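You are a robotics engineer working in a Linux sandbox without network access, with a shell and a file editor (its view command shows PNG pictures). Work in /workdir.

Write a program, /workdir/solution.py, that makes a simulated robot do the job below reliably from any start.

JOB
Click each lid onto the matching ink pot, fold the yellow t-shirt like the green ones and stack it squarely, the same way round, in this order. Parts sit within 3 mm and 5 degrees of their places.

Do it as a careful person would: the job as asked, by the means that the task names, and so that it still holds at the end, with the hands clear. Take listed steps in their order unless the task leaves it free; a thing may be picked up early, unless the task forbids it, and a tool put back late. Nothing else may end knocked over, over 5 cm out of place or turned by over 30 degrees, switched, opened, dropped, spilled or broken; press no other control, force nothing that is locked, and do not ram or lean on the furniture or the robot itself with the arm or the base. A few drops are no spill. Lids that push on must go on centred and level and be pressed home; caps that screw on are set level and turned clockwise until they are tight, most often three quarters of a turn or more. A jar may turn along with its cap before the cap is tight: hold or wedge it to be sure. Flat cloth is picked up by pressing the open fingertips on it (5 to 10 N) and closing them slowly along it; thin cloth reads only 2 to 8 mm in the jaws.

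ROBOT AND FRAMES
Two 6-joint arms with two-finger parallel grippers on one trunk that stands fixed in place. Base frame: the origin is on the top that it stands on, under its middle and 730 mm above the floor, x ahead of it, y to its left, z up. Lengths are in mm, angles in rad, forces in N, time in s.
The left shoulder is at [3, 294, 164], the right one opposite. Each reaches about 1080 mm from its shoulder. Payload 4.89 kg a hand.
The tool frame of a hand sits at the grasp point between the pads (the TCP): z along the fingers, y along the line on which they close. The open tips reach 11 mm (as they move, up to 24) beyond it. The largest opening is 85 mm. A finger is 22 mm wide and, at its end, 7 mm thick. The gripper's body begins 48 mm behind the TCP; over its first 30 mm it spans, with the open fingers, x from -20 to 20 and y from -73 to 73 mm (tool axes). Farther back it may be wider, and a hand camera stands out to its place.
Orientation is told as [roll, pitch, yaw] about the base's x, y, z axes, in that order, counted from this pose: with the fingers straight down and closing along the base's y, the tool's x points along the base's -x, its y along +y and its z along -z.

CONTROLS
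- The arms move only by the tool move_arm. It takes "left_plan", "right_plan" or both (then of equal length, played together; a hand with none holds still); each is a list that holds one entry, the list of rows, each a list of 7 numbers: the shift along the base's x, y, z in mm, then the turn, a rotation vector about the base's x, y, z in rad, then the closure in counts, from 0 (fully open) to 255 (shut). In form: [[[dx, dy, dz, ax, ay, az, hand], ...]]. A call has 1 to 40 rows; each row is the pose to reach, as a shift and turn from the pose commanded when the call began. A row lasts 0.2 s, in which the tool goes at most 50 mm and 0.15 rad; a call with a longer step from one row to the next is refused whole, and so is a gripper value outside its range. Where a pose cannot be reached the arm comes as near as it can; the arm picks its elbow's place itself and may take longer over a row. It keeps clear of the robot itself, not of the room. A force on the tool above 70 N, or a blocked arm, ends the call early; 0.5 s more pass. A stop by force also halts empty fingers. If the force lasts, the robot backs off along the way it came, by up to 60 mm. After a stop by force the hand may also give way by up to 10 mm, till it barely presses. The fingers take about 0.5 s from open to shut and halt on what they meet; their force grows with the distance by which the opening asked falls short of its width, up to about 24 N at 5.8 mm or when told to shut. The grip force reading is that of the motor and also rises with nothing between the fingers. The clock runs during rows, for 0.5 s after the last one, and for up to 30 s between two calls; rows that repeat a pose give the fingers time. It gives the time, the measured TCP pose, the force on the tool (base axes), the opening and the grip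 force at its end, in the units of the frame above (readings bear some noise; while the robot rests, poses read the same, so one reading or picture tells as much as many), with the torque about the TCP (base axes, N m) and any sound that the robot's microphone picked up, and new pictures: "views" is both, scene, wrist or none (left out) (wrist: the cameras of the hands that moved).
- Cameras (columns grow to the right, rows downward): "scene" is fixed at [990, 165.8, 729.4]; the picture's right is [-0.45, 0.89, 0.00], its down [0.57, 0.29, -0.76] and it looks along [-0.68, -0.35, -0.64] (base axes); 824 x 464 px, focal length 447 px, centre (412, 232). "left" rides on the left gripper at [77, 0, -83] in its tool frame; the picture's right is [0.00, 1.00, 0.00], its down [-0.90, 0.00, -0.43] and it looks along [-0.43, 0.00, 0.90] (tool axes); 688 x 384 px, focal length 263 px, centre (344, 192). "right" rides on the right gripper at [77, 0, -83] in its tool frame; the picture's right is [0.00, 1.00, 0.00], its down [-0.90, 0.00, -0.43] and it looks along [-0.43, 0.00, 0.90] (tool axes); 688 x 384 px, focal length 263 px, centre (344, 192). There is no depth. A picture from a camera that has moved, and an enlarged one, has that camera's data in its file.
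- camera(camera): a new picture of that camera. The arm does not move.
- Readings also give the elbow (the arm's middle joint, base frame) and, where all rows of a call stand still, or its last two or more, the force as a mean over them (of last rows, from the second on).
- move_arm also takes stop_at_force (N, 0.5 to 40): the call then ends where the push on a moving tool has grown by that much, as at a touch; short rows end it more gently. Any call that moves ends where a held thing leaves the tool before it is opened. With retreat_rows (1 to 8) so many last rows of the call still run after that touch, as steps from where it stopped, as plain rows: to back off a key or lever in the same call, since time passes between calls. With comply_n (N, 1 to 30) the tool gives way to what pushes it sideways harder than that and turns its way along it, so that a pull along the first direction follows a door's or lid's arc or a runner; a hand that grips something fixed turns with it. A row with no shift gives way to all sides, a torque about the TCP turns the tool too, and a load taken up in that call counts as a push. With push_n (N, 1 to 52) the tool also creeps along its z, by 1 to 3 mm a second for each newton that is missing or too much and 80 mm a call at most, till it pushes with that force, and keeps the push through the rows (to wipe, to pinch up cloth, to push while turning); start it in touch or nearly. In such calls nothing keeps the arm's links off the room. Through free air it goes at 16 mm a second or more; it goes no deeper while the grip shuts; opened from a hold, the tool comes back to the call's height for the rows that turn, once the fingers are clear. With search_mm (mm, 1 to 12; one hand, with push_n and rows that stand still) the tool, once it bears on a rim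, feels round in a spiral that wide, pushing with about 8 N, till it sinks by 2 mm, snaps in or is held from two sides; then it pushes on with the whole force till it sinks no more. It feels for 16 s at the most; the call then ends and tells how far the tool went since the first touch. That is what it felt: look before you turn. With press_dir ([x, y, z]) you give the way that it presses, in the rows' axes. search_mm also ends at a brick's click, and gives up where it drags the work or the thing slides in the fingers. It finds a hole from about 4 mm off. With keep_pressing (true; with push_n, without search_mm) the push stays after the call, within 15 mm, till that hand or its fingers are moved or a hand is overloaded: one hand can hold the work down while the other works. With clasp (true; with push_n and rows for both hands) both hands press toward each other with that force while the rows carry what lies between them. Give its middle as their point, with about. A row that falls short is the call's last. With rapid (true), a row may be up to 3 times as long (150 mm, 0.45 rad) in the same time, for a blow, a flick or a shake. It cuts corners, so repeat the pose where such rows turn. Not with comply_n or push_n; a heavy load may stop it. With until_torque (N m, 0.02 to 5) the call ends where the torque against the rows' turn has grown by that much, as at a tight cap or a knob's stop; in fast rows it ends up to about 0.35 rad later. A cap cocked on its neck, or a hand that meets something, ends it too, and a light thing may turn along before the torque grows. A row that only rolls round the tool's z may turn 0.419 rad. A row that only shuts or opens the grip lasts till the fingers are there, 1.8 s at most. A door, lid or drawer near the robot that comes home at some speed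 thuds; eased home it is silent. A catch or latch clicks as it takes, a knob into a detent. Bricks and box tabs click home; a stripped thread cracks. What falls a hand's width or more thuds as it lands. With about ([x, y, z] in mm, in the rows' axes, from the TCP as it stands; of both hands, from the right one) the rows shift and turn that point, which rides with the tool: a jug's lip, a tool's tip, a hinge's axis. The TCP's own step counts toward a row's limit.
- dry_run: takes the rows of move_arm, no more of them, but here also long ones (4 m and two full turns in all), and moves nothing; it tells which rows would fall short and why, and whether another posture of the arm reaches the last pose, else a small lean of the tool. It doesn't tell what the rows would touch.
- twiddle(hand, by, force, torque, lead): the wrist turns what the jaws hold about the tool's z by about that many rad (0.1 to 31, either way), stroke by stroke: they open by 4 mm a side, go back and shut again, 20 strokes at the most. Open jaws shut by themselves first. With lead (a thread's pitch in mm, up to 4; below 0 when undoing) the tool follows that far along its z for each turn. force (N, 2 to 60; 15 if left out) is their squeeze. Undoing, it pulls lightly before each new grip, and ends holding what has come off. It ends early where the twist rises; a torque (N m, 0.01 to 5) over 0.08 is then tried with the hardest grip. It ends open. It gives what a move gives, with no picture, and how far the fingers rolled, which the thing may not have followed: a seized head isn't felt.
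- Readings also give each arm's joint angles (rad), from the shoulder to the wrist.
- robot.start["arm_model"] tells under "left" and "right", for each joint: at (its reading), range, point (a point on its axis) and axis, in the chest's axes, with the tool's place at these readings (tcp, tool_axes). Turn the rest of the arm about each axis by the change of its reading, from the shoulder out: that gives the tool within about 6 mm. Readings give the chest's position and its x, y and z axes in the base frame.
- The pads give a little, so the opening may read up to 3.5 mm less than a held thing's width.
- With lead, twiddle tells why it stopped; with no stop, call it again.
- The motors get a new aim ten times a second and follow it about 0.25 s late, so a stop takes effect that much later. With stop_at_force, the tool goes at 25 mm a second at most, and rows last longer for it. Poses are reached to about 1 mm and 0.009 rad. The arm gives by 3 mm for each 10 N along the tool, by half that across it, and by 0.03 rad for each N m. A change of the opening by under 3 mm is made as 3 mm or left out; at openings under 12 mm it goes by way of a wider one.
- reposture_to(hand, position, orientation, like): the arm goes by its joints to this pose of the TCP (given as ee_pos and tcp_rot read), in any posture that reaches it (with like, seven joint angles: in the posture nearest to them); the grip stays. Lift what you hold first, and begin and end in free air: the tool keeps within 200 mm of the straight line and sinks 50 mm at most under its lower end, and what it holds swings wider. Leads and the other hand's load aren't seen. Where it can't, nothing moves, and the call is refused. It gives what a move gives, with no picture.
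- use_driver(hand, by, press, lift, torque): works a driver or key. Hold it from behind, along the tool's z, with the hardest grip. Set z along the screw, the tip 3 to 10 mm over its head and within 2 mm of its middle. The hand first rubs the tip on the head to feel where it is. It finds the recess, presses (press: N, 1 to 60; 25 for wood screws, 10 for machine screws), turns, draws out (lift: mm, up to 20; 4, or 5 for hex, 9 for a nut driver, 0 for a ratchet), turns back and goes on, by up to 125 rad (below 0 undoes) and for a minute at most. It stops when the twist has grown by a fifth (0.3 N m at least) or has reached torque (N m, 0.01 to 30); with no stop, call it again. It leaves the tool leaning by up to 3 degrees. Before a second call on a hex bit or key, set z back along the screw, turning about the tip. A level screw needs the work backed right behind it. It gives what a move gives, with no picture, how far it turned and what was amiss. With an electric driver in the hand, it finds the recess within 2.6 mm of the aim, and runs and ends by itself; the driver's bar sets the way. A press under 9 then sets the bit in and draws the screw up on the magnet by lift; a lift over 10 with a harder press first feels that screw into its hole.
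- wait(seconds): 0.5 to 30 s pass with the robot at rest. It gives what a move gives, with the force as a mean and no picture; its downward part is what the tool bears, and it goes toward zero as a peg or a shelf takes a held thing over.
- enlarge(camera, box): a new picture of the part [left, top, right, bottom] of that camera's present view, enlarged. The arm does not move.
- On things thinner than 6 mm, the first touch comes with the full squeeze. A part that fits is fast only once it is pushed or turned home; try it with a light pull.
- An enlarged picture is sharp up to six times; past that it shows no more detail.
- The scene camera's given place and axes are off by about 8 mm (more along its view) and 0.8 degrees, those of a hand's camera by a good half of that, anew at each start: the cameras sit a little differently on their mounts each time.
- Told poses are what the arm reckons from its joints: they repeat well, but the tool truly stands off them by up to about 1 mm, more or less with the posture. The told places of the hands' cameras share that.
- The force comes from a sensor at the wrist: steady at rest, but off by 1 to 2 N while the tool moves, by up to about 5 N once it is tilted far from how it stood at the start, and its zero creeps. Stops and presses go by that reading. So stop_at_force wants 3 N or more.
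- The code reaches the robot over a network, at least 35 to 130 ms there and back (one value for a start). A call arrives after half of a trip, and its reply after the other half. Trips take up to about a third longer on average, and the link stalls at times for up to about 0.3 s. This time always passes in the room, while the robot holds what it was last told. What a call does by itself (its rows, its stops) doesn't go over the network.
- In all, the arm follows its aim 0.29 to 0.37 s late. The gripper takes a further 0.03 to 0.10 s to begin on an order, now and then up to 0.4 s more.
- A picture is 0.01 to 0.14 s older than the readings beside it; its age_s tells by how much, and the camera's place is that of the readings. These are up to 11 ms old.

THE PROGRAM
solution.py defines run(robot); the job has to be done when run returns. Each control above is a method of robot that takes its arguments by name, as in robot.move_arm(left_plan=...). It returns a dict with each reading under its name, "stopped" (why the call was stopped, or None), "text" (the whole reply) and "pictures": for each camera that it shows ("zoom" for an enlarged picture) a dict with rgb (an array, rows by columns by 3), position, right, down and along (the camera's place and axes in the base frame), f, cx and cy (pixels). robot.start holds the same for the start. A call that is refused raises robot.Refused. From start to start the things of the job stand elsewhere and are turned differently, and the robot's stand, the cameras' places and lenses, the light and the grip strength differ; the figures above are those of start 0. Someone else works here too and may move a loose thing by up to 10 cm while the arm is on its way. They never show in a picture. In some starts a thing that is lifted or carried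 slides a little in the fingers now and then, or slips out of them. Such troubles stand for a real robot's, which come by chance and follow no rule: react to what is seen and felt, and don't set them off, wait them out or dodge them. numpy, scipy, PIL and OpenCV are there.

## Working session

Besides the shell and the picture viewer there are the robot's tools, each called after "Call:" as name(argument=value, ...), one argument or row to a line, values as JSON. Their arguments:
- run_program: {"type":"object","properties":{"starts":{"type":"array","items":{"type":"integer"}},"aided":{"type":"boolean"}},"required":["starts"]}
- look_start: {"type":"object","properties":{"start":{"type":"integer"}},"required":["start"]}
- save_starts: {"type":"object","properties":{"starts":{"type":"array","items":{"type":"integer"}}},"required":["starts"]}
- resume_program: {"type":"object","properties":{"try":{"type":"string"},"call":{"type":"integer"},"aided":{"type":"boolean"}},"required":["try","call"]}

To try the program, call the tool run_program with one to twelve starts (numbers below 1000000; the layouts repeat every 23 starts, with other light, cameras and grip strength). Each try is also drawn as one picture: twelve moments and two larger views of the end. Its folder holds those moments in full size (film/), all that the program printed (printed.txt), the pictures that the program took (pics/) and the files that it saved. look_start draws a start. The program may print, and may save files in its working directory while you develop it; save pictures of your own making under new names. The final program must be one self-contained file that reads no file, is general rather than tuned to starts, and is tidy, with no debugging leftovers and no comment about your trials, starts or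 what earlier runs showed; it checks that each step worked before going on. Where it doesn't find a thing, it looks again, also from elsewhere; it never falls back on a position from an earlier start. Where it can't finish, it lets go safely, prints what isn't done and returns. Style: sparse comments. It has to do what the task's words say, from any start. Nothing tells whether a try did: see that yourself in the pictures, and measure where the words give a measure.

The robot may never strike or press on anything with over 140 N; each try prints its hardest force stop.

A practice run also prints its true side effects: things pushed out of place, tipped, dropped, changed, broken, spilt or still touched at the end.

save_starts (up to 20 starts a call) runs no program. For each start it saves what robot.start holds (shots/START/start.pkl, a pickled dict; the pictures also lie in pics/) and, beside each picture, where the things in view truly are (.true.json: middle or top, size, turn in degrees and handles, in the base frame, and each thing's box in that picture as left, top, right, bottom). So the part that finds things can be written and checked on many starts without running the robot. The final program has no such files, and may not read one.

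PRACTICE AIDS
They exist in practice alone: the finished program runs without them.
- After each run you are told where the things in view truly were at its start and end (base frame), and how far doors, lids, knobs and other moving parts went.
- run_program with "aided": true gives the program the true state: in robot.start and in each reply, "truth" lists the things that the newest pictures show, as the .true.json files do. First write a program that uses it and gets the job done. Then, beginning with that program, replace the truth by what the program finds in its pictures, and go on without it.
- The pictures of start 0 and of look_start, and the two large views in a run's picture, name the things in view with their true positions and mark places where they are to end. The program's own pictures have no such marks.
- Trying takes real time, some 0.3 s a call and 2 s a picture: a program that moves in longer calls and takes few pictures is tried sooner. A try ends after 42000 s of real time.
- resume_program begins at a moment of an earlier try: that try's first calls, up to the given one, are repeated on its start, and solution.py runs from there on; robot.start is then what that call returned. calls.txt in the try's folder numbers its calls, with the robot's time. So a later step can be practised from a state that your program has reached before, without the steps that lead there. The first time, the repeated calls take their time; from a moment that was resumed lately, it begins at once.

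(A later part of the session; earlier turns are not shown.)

```bash
cd /workdir && ls && ls src tmp runs && cat build.sh && wc -l src/*.py && cat src/a_geo.py
```

```text
build.sh
lib.py
lsum.py
mont.py
old
pics
runs
shots
solution.py
src
start0
tmp
runs:
003_start2
004_start2
005_start1
005_start2
005_start4
006_start2
007_start2
008_start1
008_start12
008_start13
008_start17
008_start19
008_start2
008_start4
008_start8
009_start4
010_start0
011_start0
012_start1
012_start13
012_start14
012_start15
012_start16
012_start17
012_start19
012_start21
012_start22
012_start3
012_start5
012_start9
013_start13
013_start15
013_start17
014_start13
014_start15
014_start17
014_start21
015_start1
015_start13
015_start17
015_start22
015_start9
016_start13
016_start14
016_start15
016_start16
016_start19
016_start21
016_start22
016_start5
017_start15
017_start5
018_start12
018_start17
018_start2
018_start8
019_start12
019_start17
019_start2
019_start8
020_start1
020_start12
020_start13
020_start17
020_start19
020_start2
020_start4
020_start8
021_start19
022_start2

src:
a_geo.py
b_ink.py
body.py
c_lids.py
core.py
d_see.py
dev.py
e1.py
e2.py
e3.py
e4.py
e5.py
e6.py
e7.py
e_hands.py
f_shirt.py
kin.py
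l1.py
l2.py
l3.py
l4.py
l5.py
vis.py
x1.py
x2.py
x3.py

tmp:
a.png
b.png
bd.py
c1.py
c2.py
c3.py
c4.py
cal.pkl
cal12.pkl
cal13.pkl
cal15.pkl
cal17.pkl
fit.py
fit2.py
km.py
lay.py
layouts.pkl
m.png
m0.png
m1.png
m2.png
m3.png
mock.py
o.py
o1.txt
o2.txt
pl.py
pole.py
pv.py
t1.py
t10.py
t11.py
t12.py
t2.py
t3.py
t4.py
t5.py
t6.py
t7.py
t8.py
t9.py
#!/bin/bash
cd /workdir
cat src/a_geo.py src/b_ink.py src/c_lids.py src/d_see.py src/e_hands.py $(ls src/f_*.py src/g_*.py 2>/dev/null) > lib.py
cat lib.py src/dev.py "$@" > solution.py
echo "def say(*a): print(*a)" >> lib.py
python -m pyflakes solution.py 2>/dev/null
python -c "import ast;ast.parse(open('/workdir/solution.py').read())"
   454 src/a_geo.py
   194 src/b_ink.py
    30 src/body.py
   362 src/c_lids.py
   105 src/core.py
   154 src/d_see.py
    55 src/dev.py
    17 src/e1.py
    14 src/e2.py
    20 src/e3.py
    23 src/e4.py
    13 src/e5.py
    68 src/e6.py
    21 src/e7.py
   165 src/e_hands.py
   113 src/f_shirt.py
    53 src/kin.py
    33 src/l1.py
    35 src/l2.py
    25 src/l3.py
     3 src/l4.py
    52 src/l5.py
    17 src/vis.py
    54 src/x1.py
    68 src/x2.py
    96 src/x3.py
  2244 total
import cv2
import numpy as np
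from scipy import ndimage
from scipy.optimize import least_squares, linear_sum_assignment
from scipy.spatial.transform import Rotation

HANDS = ("left", "right")
OTHER = {"left": "right", "right": "left"}
Z = np.array([0.0, 0.0, 1.0])
DOWN = np.diag([-1.0, 1.0, -1.0])
CAM_AT = np.array([77.0, 0.0, -83.0])
CAM_TILT = 0.4435


class Unfinished(Exception):
    pass


# ---------------------------------------------------------------- geometry

def norm(v):
    return np.linalg.norm(v, axis=-1)


def dot(a, b):
    return (a * b).sum(-1)


def unit(v):
    v = np.asarray(v, float)
    return v / np.maximum(norm(v), 1e-9)[..., None]


def wrap(a, period=2 * np.pi):
    return (a + period / 2) % period - period / 2


def at(p, z):
    return np.array([p[0], p[1], z], float)


def heading(v):
    return float(np.arctan2(v[1], v[0]))


def level(angle):
    return np.array([np.cos(angle), np.sin(angle), 0.0])


def turn(v):
    return Rotation.from_rotvec(v).as_matrix()


def rotvec(m):
    return Rotation.from_matrix(m).as_rotvec()


def tool(yaw=0.0, pitch=0.0, roll=0.0):
    return Rotation.from_euler("xyz", [roll, pitch, yaw]).as_matrix() @ DOWN


def lean(r, toward, angle):
    """The tool tipped so that its fingers point more toward a level direction."""
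    return turn(unit(np.cross(at(toward, 0), Z)) * angle) @ r


def tip_to(normal):
    """The smallest rotation that takes the vertical to a direction."""
    x, y, z = normal
    return np.array([[1 - x * x / (1 + z), -x * y / (1 + z), x], [-x * y / (1 + z), 1 - y * y / (1 + z), y], [-x, -y, z]])


def counts(width):
    return float(np.clip(255 * (1 - width / 85.0), 0, 255))


def project(pic, points):
    d = np.asarray(points, float) - pic["position"]
    u = np.stack([d @ pic["right"], d @ pic["down"]], -1) / np.maximum(d @ pic["along"], 1e-3)[..., None]
    return pic["f"] * u * (1 + pic["bend"] * np.minimum(dot(u, u), 3))[..., None] + [pic["cx"], pic["cy"]]


def on_plane(pic, pixels, z):
    u = seen = (np.asarray(pixels, float) - [pic["cx"], pic["cy"]]) / pic["f"]
    for _ in range(3):
        u = seen / (1 + pic["bend"] * np.minimum(dot(u, u), 3))[..., None]
    d = pic["along"] + u[..., :1] * pic["right"] + u[..., 1:] * pic["down"]
    return pic["position"] + d * (z - pic["position"][2]) / np.minimum(d[..., 2:], -1e-6)


def corrected(pic, error):
    """A picture's camera data, put right for how the camera sits on its mount and for its lens."""
    axes = np.stack([pic["right"], pic["down"], pic["along"]], 1)
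    right, down, along = (axes @ turn(error[3:6])).T
    return {**pic, "position": pic["position"] + axes @ error[:3], "right": right, "down": down, "along": along,
            "f": pic["f"] * (1 + error[6]), "bend": pic.get("bend", 0.0) + error[7]}


# ---------------------------------------------------------------- the arms' shape

UPPER, FORE, OFFSET, WRIST, FLANGE = 425.0, 392.2, 134.0, 100.0, 242.0
BASES = {"left": np.array([60.0, 420.0, 164.0]), "right": np.array([60.0, -420.0, 164.0])}
SIDE = {"left": -1.0, "right": 1.0}
LIMITS = np.array([[-2.92, -1.6, 0.2, -1.1, 0.3, -2.98], [2.92, 1.9, 2.8, 4.7, 2.85, 2.98]])
# base, shoulder, upper arm, elbow, forearm, three wrist links, knuckles, camera, fingers
RADII = np.array([66.0, 62, 52, 58, 42, 44, 42, 46, 34, 24, 18])
MAST = (np.array([[0, 0, 0], [0, 0, 0], [-60, 0, 75]], float), np.array([[0, 0, 1200], [0, 0, 45], [35, 0, 75]], float),
        np.array([18.0, 42, 32]))
PARKING = (-2.8, -2.1, -1.4, -0.7, 0.0, 0.7)
MAST_ROOM = np.array([15.0, 15, 30, 18, 18, 15, 15, 15, 15, 15])[:, None]


def joints(hand, p, r):
    """Joint angles for tool poses; NaN where a pose is out of reach."""
    side, z = SIDE[hand], r[..., 2]
    w = p - FLANGE * z - BASES[hand]
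    with np.errstate(invalid="ignore"):
        base = wrap(np.arctan2(w[..., 1], w[..., 0]) - side * np.arcsin(OFFSET / norm(w[..., :2])))
        out = np.stack([np.cos(base), np.sin(base), 0 * base], -1)
        across = np.cross(Z, out)
        link = unit(np.cross(z, across))
        u, v = dot(w - WRIST * link, out), w[..., 2] - WRIST * link[..., 2]
        elbow = np.arccos((u * u + v * v - UPPER ** 2 - FORE ** 2) / (2 * UPPER * FORE))
        shoulder = np.arctan2(u, v) - np.arctan2(FORE * np.sin(elbow), UPPER + FORE * np.cos(elbow))
        bend = 1.8 + wrap(shoulder + elbow - np.arctan2(dot(link, out), link[..., 2]) + np.pi / 2 - 1.8)
        swing = np.arccos(np.clip(side * dot(z, across), -1, 1))
    roll = np.arctan2(dot(link, r[..., 1]), -dot(link, r[..., 0]))
    return np.stack([side * base, shoulder, elbow, bend, swing, side * roll], -1)


def limbs(hand, q):
    """For rows of joint angles: the TCP, the tool axes and the arm as capsules (ends, ends, radii)."""
    side = SIDE[hand]
    base, shoulder, elbow, bend, swing, roll = np.atleast_2d(q).T[..., None]
    out = np.concatenate([np.cos(base), side * np.sin(base), 0 * base], -1)
    n = side * np.cross(Z, out)

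    def aim(angle):
        return np.sin(angle) * out + np.cos(angle) * Z

    foot = BASES[hand] + 0 * out
    knee = foot + UPPER * aim(shoulder)
    wrist = knee + FORE * aim(shoulder + elbow)
    link = aim(shoulder + elbow - bend + np.pi / 2)
    z = np.cos(swing) * n + np.sin(swing) * side * np.cross(n, link)
    x = -np.cos(roll) * link - side * np.sin(roll) * np.cross(z, link)
    y = np.cross(z, x)
    centre = wrist + OFFSET * n + WRIST * link
    p = centre + FLANGE * z
    ends = [(foot - 150 * Z, foot + 15 * Z), (foot + 40 * n, foot + 160 * n), (foot + 138 * n, knee + 138 * n),
            (knee + 20 * n, knee + 150 * n), (knee + 7 * n, wrist + 7 * n), (wrist - 10 * n, wrist + 130 * n),
            (wrist + OFFSET * n - 15 * link, centre), (centre - 20 * z, p - 110 * z),
            (p - 35 * y - 70 * z, p + 35 * y - 70 * z), (p - 50 * x - 100 * z, p + 80 * x - 100 * z),
            (p - 50 * z, p + 5 * z)]
    first, second = (np.stack(e, 1) for e in zip(*ends))
    return p, np.stack([x, y, z], -1), (first, second, RADII)


def part(capsules, which):
    return capsules[0][..., which, :], capsules[1][..., which, :], capsules[2][which]


def gaps(first, second):
    """Distances between the surfaces of every capsule of one set and every capsule of another."""
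    a, b = (e[..., :, None, :] for e in first[:2])
    c, d = (e[..., None, :, :] for e in second[:2])
    u, v, w = b - a, d - c, a - c
    uu, vv, uv, uw, vw = dot(u, u), dot(v, v), dot(u, v), dot(u, w), dot(v, w)
    s = np.clip((uv * vw - vv * uw) / (uu * vv - uv ** 2 + 1e-6), 0, 1)
    t = np.clip((uv * s + vw) / vv, 0, 1)
    s = np.clip((uv * t - uw) / uu, 0, 1)
    return norm(w + s[..., None] * u - t[..., None] * v) - first[2][:, None] - second[2]


def lowest(body):
    return np.minimum(body[0], body[1])[:, 3:, 2] - RADII[3:]


def room(hand, q, other=None, floor=None):
    """Spare clearance of each row of joint angles, in mm; below zero the posture is not to be used."""
    q = np.atleast_2d(q)
    body = limbs(hand, q)[2]
    fixed = part(limbs(OTHER[hand], np.zeros(6))[2], [0])
    spare = [300 * np.minimum(q - LIMITS[0], LIMITS[1] - q),
             gaps(part(body, slice(7, None)), part(body, slice(0, 3))) - 50,
             gaps(part(body, [8, 9]), part(body, [4])) - [[42], [15]],
             gaps(part(body, slice(1, None)), MAST) - MAST_ROOM,
             gaps(part(body, slice(1, None)), fixed if other is None else limbs(OTHER[hand], other)[2]) - 24]
    spare.append(lowest(body)[:, :-1] - 8 if floor is None else lowest(body) - floor)
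    spare.append(UPPER * np.sin(q[:, 1]) + FORE * np.sin(q[:, 1] + q[:, 2])
                 + WRIST * np.cos(q[:, 1] + q[:, 2] - q[:, 3]) - 60)
    return np.nan_to_num(np.min([s.reshape(len(q), -1).min(1) for s in spare], 0), nan=-999.0)


def parked(angle):
    return np.array([angle, -0.35, 1.2, 0.85, np.pi / 2, 0.0])


def between(first, second, step=45.0, spin=0.14):
    """Poses along the straight way from one pose to another, without the first."""
    (p0, r0), (p1, r1) = first, second
    w = rotvec(r1 @ r0.T)
    n = int(np.ceil(max(norm(p1 - p0) / step, norm(w) / spin, 1)))
    f = np.arange(1, n + 1)[:, None] / n
    return p0 + f * (p1 - p0), turn(f * w) @ r0


def free_way(hand, start, goal, other):
    """Poses that lead from start to goal clear of the robot and above the things on the table, or None."""
    q0, q1 = joints(hand, *start), joints(hand, *goal)
    ends = np.array([q0, q1])
    if np.isnan(q1).any():
        return None
    if np.isnan(q0).any():
        return between(start, goal)
    floor = min(lowest(limbs(hand, ends)[2]).min() - 25, 130)
    need = min(room(hand, ends, other).min() - 3, 8)

    def clear(q):
        return np.abs(np.diff(q, axis=0)).max() < 0.2 and room(hand, q, other, floor).min() >= need

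    def line(a, b):
        return np.linspace(a, b, int(np.abs(b - a).max() / 0.025) + 2)

    ways = [np.vstack([q0, joints(hand, *between(start, goal, 10.0, 0.03))]), line(q0, q1)]
    q = next((w for w in ways if clear(w)), None)
    rng = np.random.default_rng(0)
    for spread in np.linspace(0.1, 0.9, 12):
        if q is not None:
            break
        middle = (q0 + q1) / 2
        via = middle + (parked(0) - middle) * rng.random((150, 1)) * [0, 1, 1, 1, 1, 0] + rng.normal(0, spread, (150, 6))
        via = via[room(hand, via, other, floor) > need]
        via = via[np.argsort(norm(via - q0) + norm(via - q1))][:30]
        leave = [v for v in via if clear(line(q0, v))][:8]
        enter = [v for v in via if clear(line(v, q1))][:8]
        pairs = sorted(((a, b) for a in leave for b in enter),
                       key=lambda ab: norm(ab[0] - q0) + norm(ab[1] - ab[0]) + norm(q1 - ab[1]))
        q = next((np.vstack([line(q0, a), line(a, b), line(b, q1)]) for a, b in pairs if clear(line(a, b))), None)
    if q is None:
        return None
    p, r, _ = limbs(hand, q)
    rows = [0]
    for i in range(2, len(q)):
        if norm(p[i] - p[rows[-1]]) > 47 or norm(rotvec(r[i] @ r[rows[-1]].T)) > 0.142:
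            rows.append(i - 1)
    rows = rows[1:] + [len(q) - 1]
    return p[rows], r[rows]


# ---------------------------------------------------------------- moving and looking

class Arms:
    def __init__(self, robot):
        self.robot, self.last = robot, robot.start
        self.grip = {h: counts(self.width(h)) for h in HANDS}
        self.aim = {h: self.pose(h) for h in HANDS}
        self.mount = {camera: np.zeros(8) for camera in (*HANDS, "scene")}
        self.short, self.refused, self.sounds = False, [], []

    def pos(self, hand):
        return np.array(self.last[hand + "_ee_pos"], float)

    def rot(self, hand):
        return tool(*self.last[hand + "_tcp_rot"][::-1])

    def pose(self, hand):
        return self.pos(hand), self.rot(hand)

    def angles(self, hand):
        return np.delete(self.last[hand + "_joint angles"], 2)

    def width(self, hand):
        return self.last[hand + "_grip_width"]

    def force(self, hand):
        return np.array(self.last[hand + "_force"], float)

    def heard(self, sound):
        return any(sound in line for line in self.sounds)

    def follow(self, paths, **options):
        """Plays one (position, axes, grip) a row for each hand named; true if all rows were played."""
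        n = max(len(path) for path in paths.values())
        for first in range(0, n, 40):
            plans = {}
            for hand, path in paths.items():
                path = (list(path) + [path[-1]] * (n - len(path)))[first:first + 40]
                p0, r0 = self.aim[hand]
                plans[hand + "_plan"] = [[[*map(float, p - p0), *map(float, rotvec(r @ r0.T)), float(g)]
                                          for p, r, g in path]]
                *self.aim[hand], self.grip[hand] = path[-1]
            self.last = self.robot.move_arm(**plans, **options)
            self.short = "out of reach" in self.last["text"]
            self.sounds += [line for line in self.last["text"].splitlines() if line.startswith("heard")]
            ended = self.short or bool(self.last["stopped"])
            for hand in paths:
                if f"{hand} hand out of reach" in self.last["text"]:
                    self.refused.append((hand, np.nan_to_num(joints(hand, *self.aim[hand]))))
                p, r = self.pose(hand)
                force = self.force(hand)
                if ended or "push_n" in options or norm(p - self.aim[hand][0]) > 4 + 0.5 * norm(force):
                    self.aim[hand] = (p - 0.2 * force - 0.15 * (force @ r[:, 2]) * r[:, 2], r)
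            if ended:
                return False
        return True

    def route(self, goals, step=45.0, spin=0.14):
        """Rows for straight moves in step; goals maps a hand to a list of (position, axes, grip), None keeping one."""
        paths = {h: [] for h in goals}
        now = {h: (*self.aim[h], self.grip[h]) for h in goals}
        for k in range(max(len(way) for way in goals.values())):
            legs = {}
            for h, way in goals.items():
                goal = (*way[min(k, len(way) - 1)], None, None)
                legs[h] = [now[h][i] if goal[i] is None else goal[i] for i in range(3)]
            n = max(len(between(now[h][:2], legs[h][:2], step, spin)[0]) for h in goals)
            for h, (p, r, g) in legs.items():
                p0, r0, _ = now[h]
                w = rotvec(r @ r0.T)
                paths[h] += [(p0 + (p - p0) * i / n, turn(w * i / n) @ r0, g) for i in range(1, n + 1)]
                now[h] = (p, r, g)
        return paths

    def go(self, hand, *way, step=45.0, **options):
        return self.follow(self.route({hand: way}, step), **options)

    def travel(self, hand, p, r, grip=None):
        """Goes through free air, parking the other arm where it is in the way."""
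        other = OTHER[hand]
        for _ in range(3):
            way = None
            if room(hand, joints(hand, p, r), self.angles(other))[0] > -8:
                way = free_way(hand, self.aim[hand], (p, r), self.angles(other))
            if way is None:
                self.make_way(hand, joints(hand, p, r)[None])
                way = free_way(hand, self.aim[hand], (p, r), self.angles(other))
            if way is None:
                return False
            if self.follow({hand: [(*pose, self.grip[hand] if grip is None else grip) for pose in zip(*way)]}):
                return True
            if not self.short:
                return False
            self.go(hand, (self.pos(hand) + 50 * Z,))
        return False

    def travel_both(self, goals):
        """Brings the hands to their (position, axes, grip), at once where their ways stay apart."""
        if len(goals) == 2:
            ways = {h: free_way(h, self.aim[h], goal[:2], None) for h, goal in goals.items()}
            if all(way is not None for way in ways.values()):
                n = max(len(way[0]) for way in ways.values())
                q = {h: joints(h, *way)[np.minimum(np.arange(n), len(way[0]) - 1)] for h, way in ways.items()}
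                apart = gaps(limbs("left", q["left"])[2], limbs("right", q["right"])[2]).min((1, 2))
                if apart.min() > min(60, apart[0] - 5, apart[-1] - 5) and self.follow(
                        {h: [(*pose, self.grip[h] if goals[h][2] is None else goals[h][2]) for pose in zip(*way)]
                         for h, way in ways.items()}):
                    return True
        order = sorted(goals, key=lambda h: -room(h, joints(h, *goals[h][:2]), self.angles(OTHER[h]))[0])
        for hand in order * 2:
            if norm(self.aim[hand][0] - goals[hand][0]) > 3 or norm(rotvec(self.aim[hand][1] @ goals[hand][1].T)) > 0.03 or goals[hand][2] not in (None, self.grip[hand]):
                if not self.travel(hand, *goals[hand]):
                    return False
        return True

    def make_way(self, hand, q):
        """Parks the other arm where it leaves most room for these postures."""
        other = OTHER[hand]
        now = self.angles(other)

        def merit(angle):
            return min(room(hand, q, parked(angle)).min(), 40) - 3 * abs(angle - now[0])

        for angle in sorted(PARKING, key=merit, reverse=True)[:3]:
            p, r, _ = limbs(other, parked(angle))
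            way = free_way(other, self.aim[other], (p[0], r[0]), self.angles(hand))
            if way is not None:
                return self.follow({other: [(*pose, self.grip[other]) for pose in zip(*way)]})
        return False

    def rate(self, hand, p, r, targets=None):
        """Costs of choices, each a row of poses, with the other arm where it stands or parked.

        With targets, the hand's camera has to see the first of them from the first pose, and should see the rest."""
        q = joints(hand, p, np.broadcast_to(r, p.shape + (3,)))
        costs = np.full((1 + len(PARKING), len(q)), np.inf)
        fit = room(hand, q.reshape(-1, 6)).reshape(len(q), -1).min(1) > -6
        if not fit.any():
            return costs[0], costs[0]
        q = q[fit]
        if targets is not None:
            tcp, axes, body = limbs(hand, q[:, 0])
            ends = np.atleast_2d(targets) + 40 * Z
            sight = (*np.broadcast_arrays((tcp + axes @ CAM_AT)[:, None], ends), np.full(len(ends), 25.0))
            own = np.minimum(gaps(sight, part(body, slice(0, 6))).min(2), gaps(sight, MAST).min(2))
        for k, other in enumerate([self.angles(OTHER[hand])] + [parked(a) for a in PARKING]):
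            spare = room(hand, q.reshape(-1, 6), other).reshape(len(q), -1).min(1)
            cost = 0.4 * (k > 0)
            if targets is not None:
                clear = np.minimum(own, gaps(sight, limbs(OTHER[hand], other)[2]).min(2))
                spare = np.minimum(spare, clear[:, 0])
                cost = cost + 12 * np.clip(-clear / 25, 0, 1).mean(1)
            costs[k, fit] = np.where(spare > -6, (np.maximum(20 - spare, 0) / 12) ** 2, np.inf) + cost
        costs[:, fit] += 0.06 * np.abs(q[:, 0] - self.angles(hand)).sum(1)
        for angles in (angles for which, angles in self.refused if which == hand):
            costs[:, fit] += 5 * np.exp(-(norm(q - angles).min(1) / 0.25) ** 2)
        return costs.min(0), costs.argmin(0)

    def enter(self, hand, p, r, parking, grip=None):
        """Goes to a pose that rate() has approved, the other arm parked as it asked."""
        goals = {hand: (p, r, grip)}
        if parking:
            spot, axes, _ = limbs(OTHER[hand], parked(PARKING[parking - 1]))
            goals = {OTHER[hand]: (spot[0], axes[0], None), **goals}
        return self.travel_both(goals)

    def view(self, target, distance, hands=HANDS, slant=0.0, side=0.0, spin=None, radius=0.0):
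        """Aims a hand's camera at a target, if it can from straight above or at a slant; gives the hand or None.

        With a radius, so much around the target is kept clear of the arms and of the opened fingers."""
        tips = [tip_to(Z * np.cos(slant) + level(side) * np.sin(slant))]
        tips += [tip_to(Z * np.cos(a) + level(b) * np.sin(a)) for a in (0.25, 0.5, 0.75) for b in np.arange(8) * np.pi / 4]
        yaws = np.arange(12) * np.pi / 6
        r = np.array([tip @ tool(yaw, CAM_TILT - 0.15 * (radius > 0)) for tip in tips for yaw in yaws])
        back = np.repeat([tip[:, 2] for tip in tips], len(yaws), 0)
        p = target + distance * back - r @ CAM_AT
        wish = 4 * norm(back - back[0]) + (0 if spin is None else 0.7 * np.tile(np.abs(wrap(yaws - spin)), len(tips)))
        targets = [target] + [target + radius * level(a) for a in yaws if radius]
        choices = []
        for rank, hand in enumerate(hands):
            cost, parking = self.rate(hand, p[:, None], r[:, None], targets)
            cost = cost + wish + 0.5 * rank
            choices += [(cost[i], hand, i, parking[i]) for i in np.argsort(cost)[:3] if np.isfinite(cost[i])]
        for _, hand, i, parking in sorted(choices):
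            if self.enter(hand, p[i], r[i], parking, 0.0 if radius else None):
                return hand
        return None

    def picture(self, camera, box=None):
        if box is None:
            pic = self.robot.camera(camera=camera)["pictures"][camera]
        else:
            pic = self.robot.enlarge(camera=camera, box=[int(v) for v in box])["pictures"]["zoom"]
        return corrected(pic, self.mount[camera])

    def close_up(self, hand, target, half):
        """An enlarged picture of what lies within some mm of a point."""
        p, r = self.pose(hand)
        lens = {"position": p + r @ CAM_AT, "right": r[:, 1], "along": r @ [-np.sin(CAM_TILT), 0, np.cos(CAM_TILT)],
                "down": r @ [-np.cos(CAM_TILT), 0, -np.sin(CAM_TILT)], "f": 263.0, "cx": 344.0, "cy": 192.0}
        lens = corrected(lens, self.mount[hand])
        size = np.clip(263 * half / max((target - lens["position"]) @ lens["along"], 50), 32, 192) * np.array([688 / 384, 1])
        middle = np.clip(project(lens, target), size, [688, 384] - size)
        return self.picture(hand, np.round([*(middle - size), *(middle + size)]))
```

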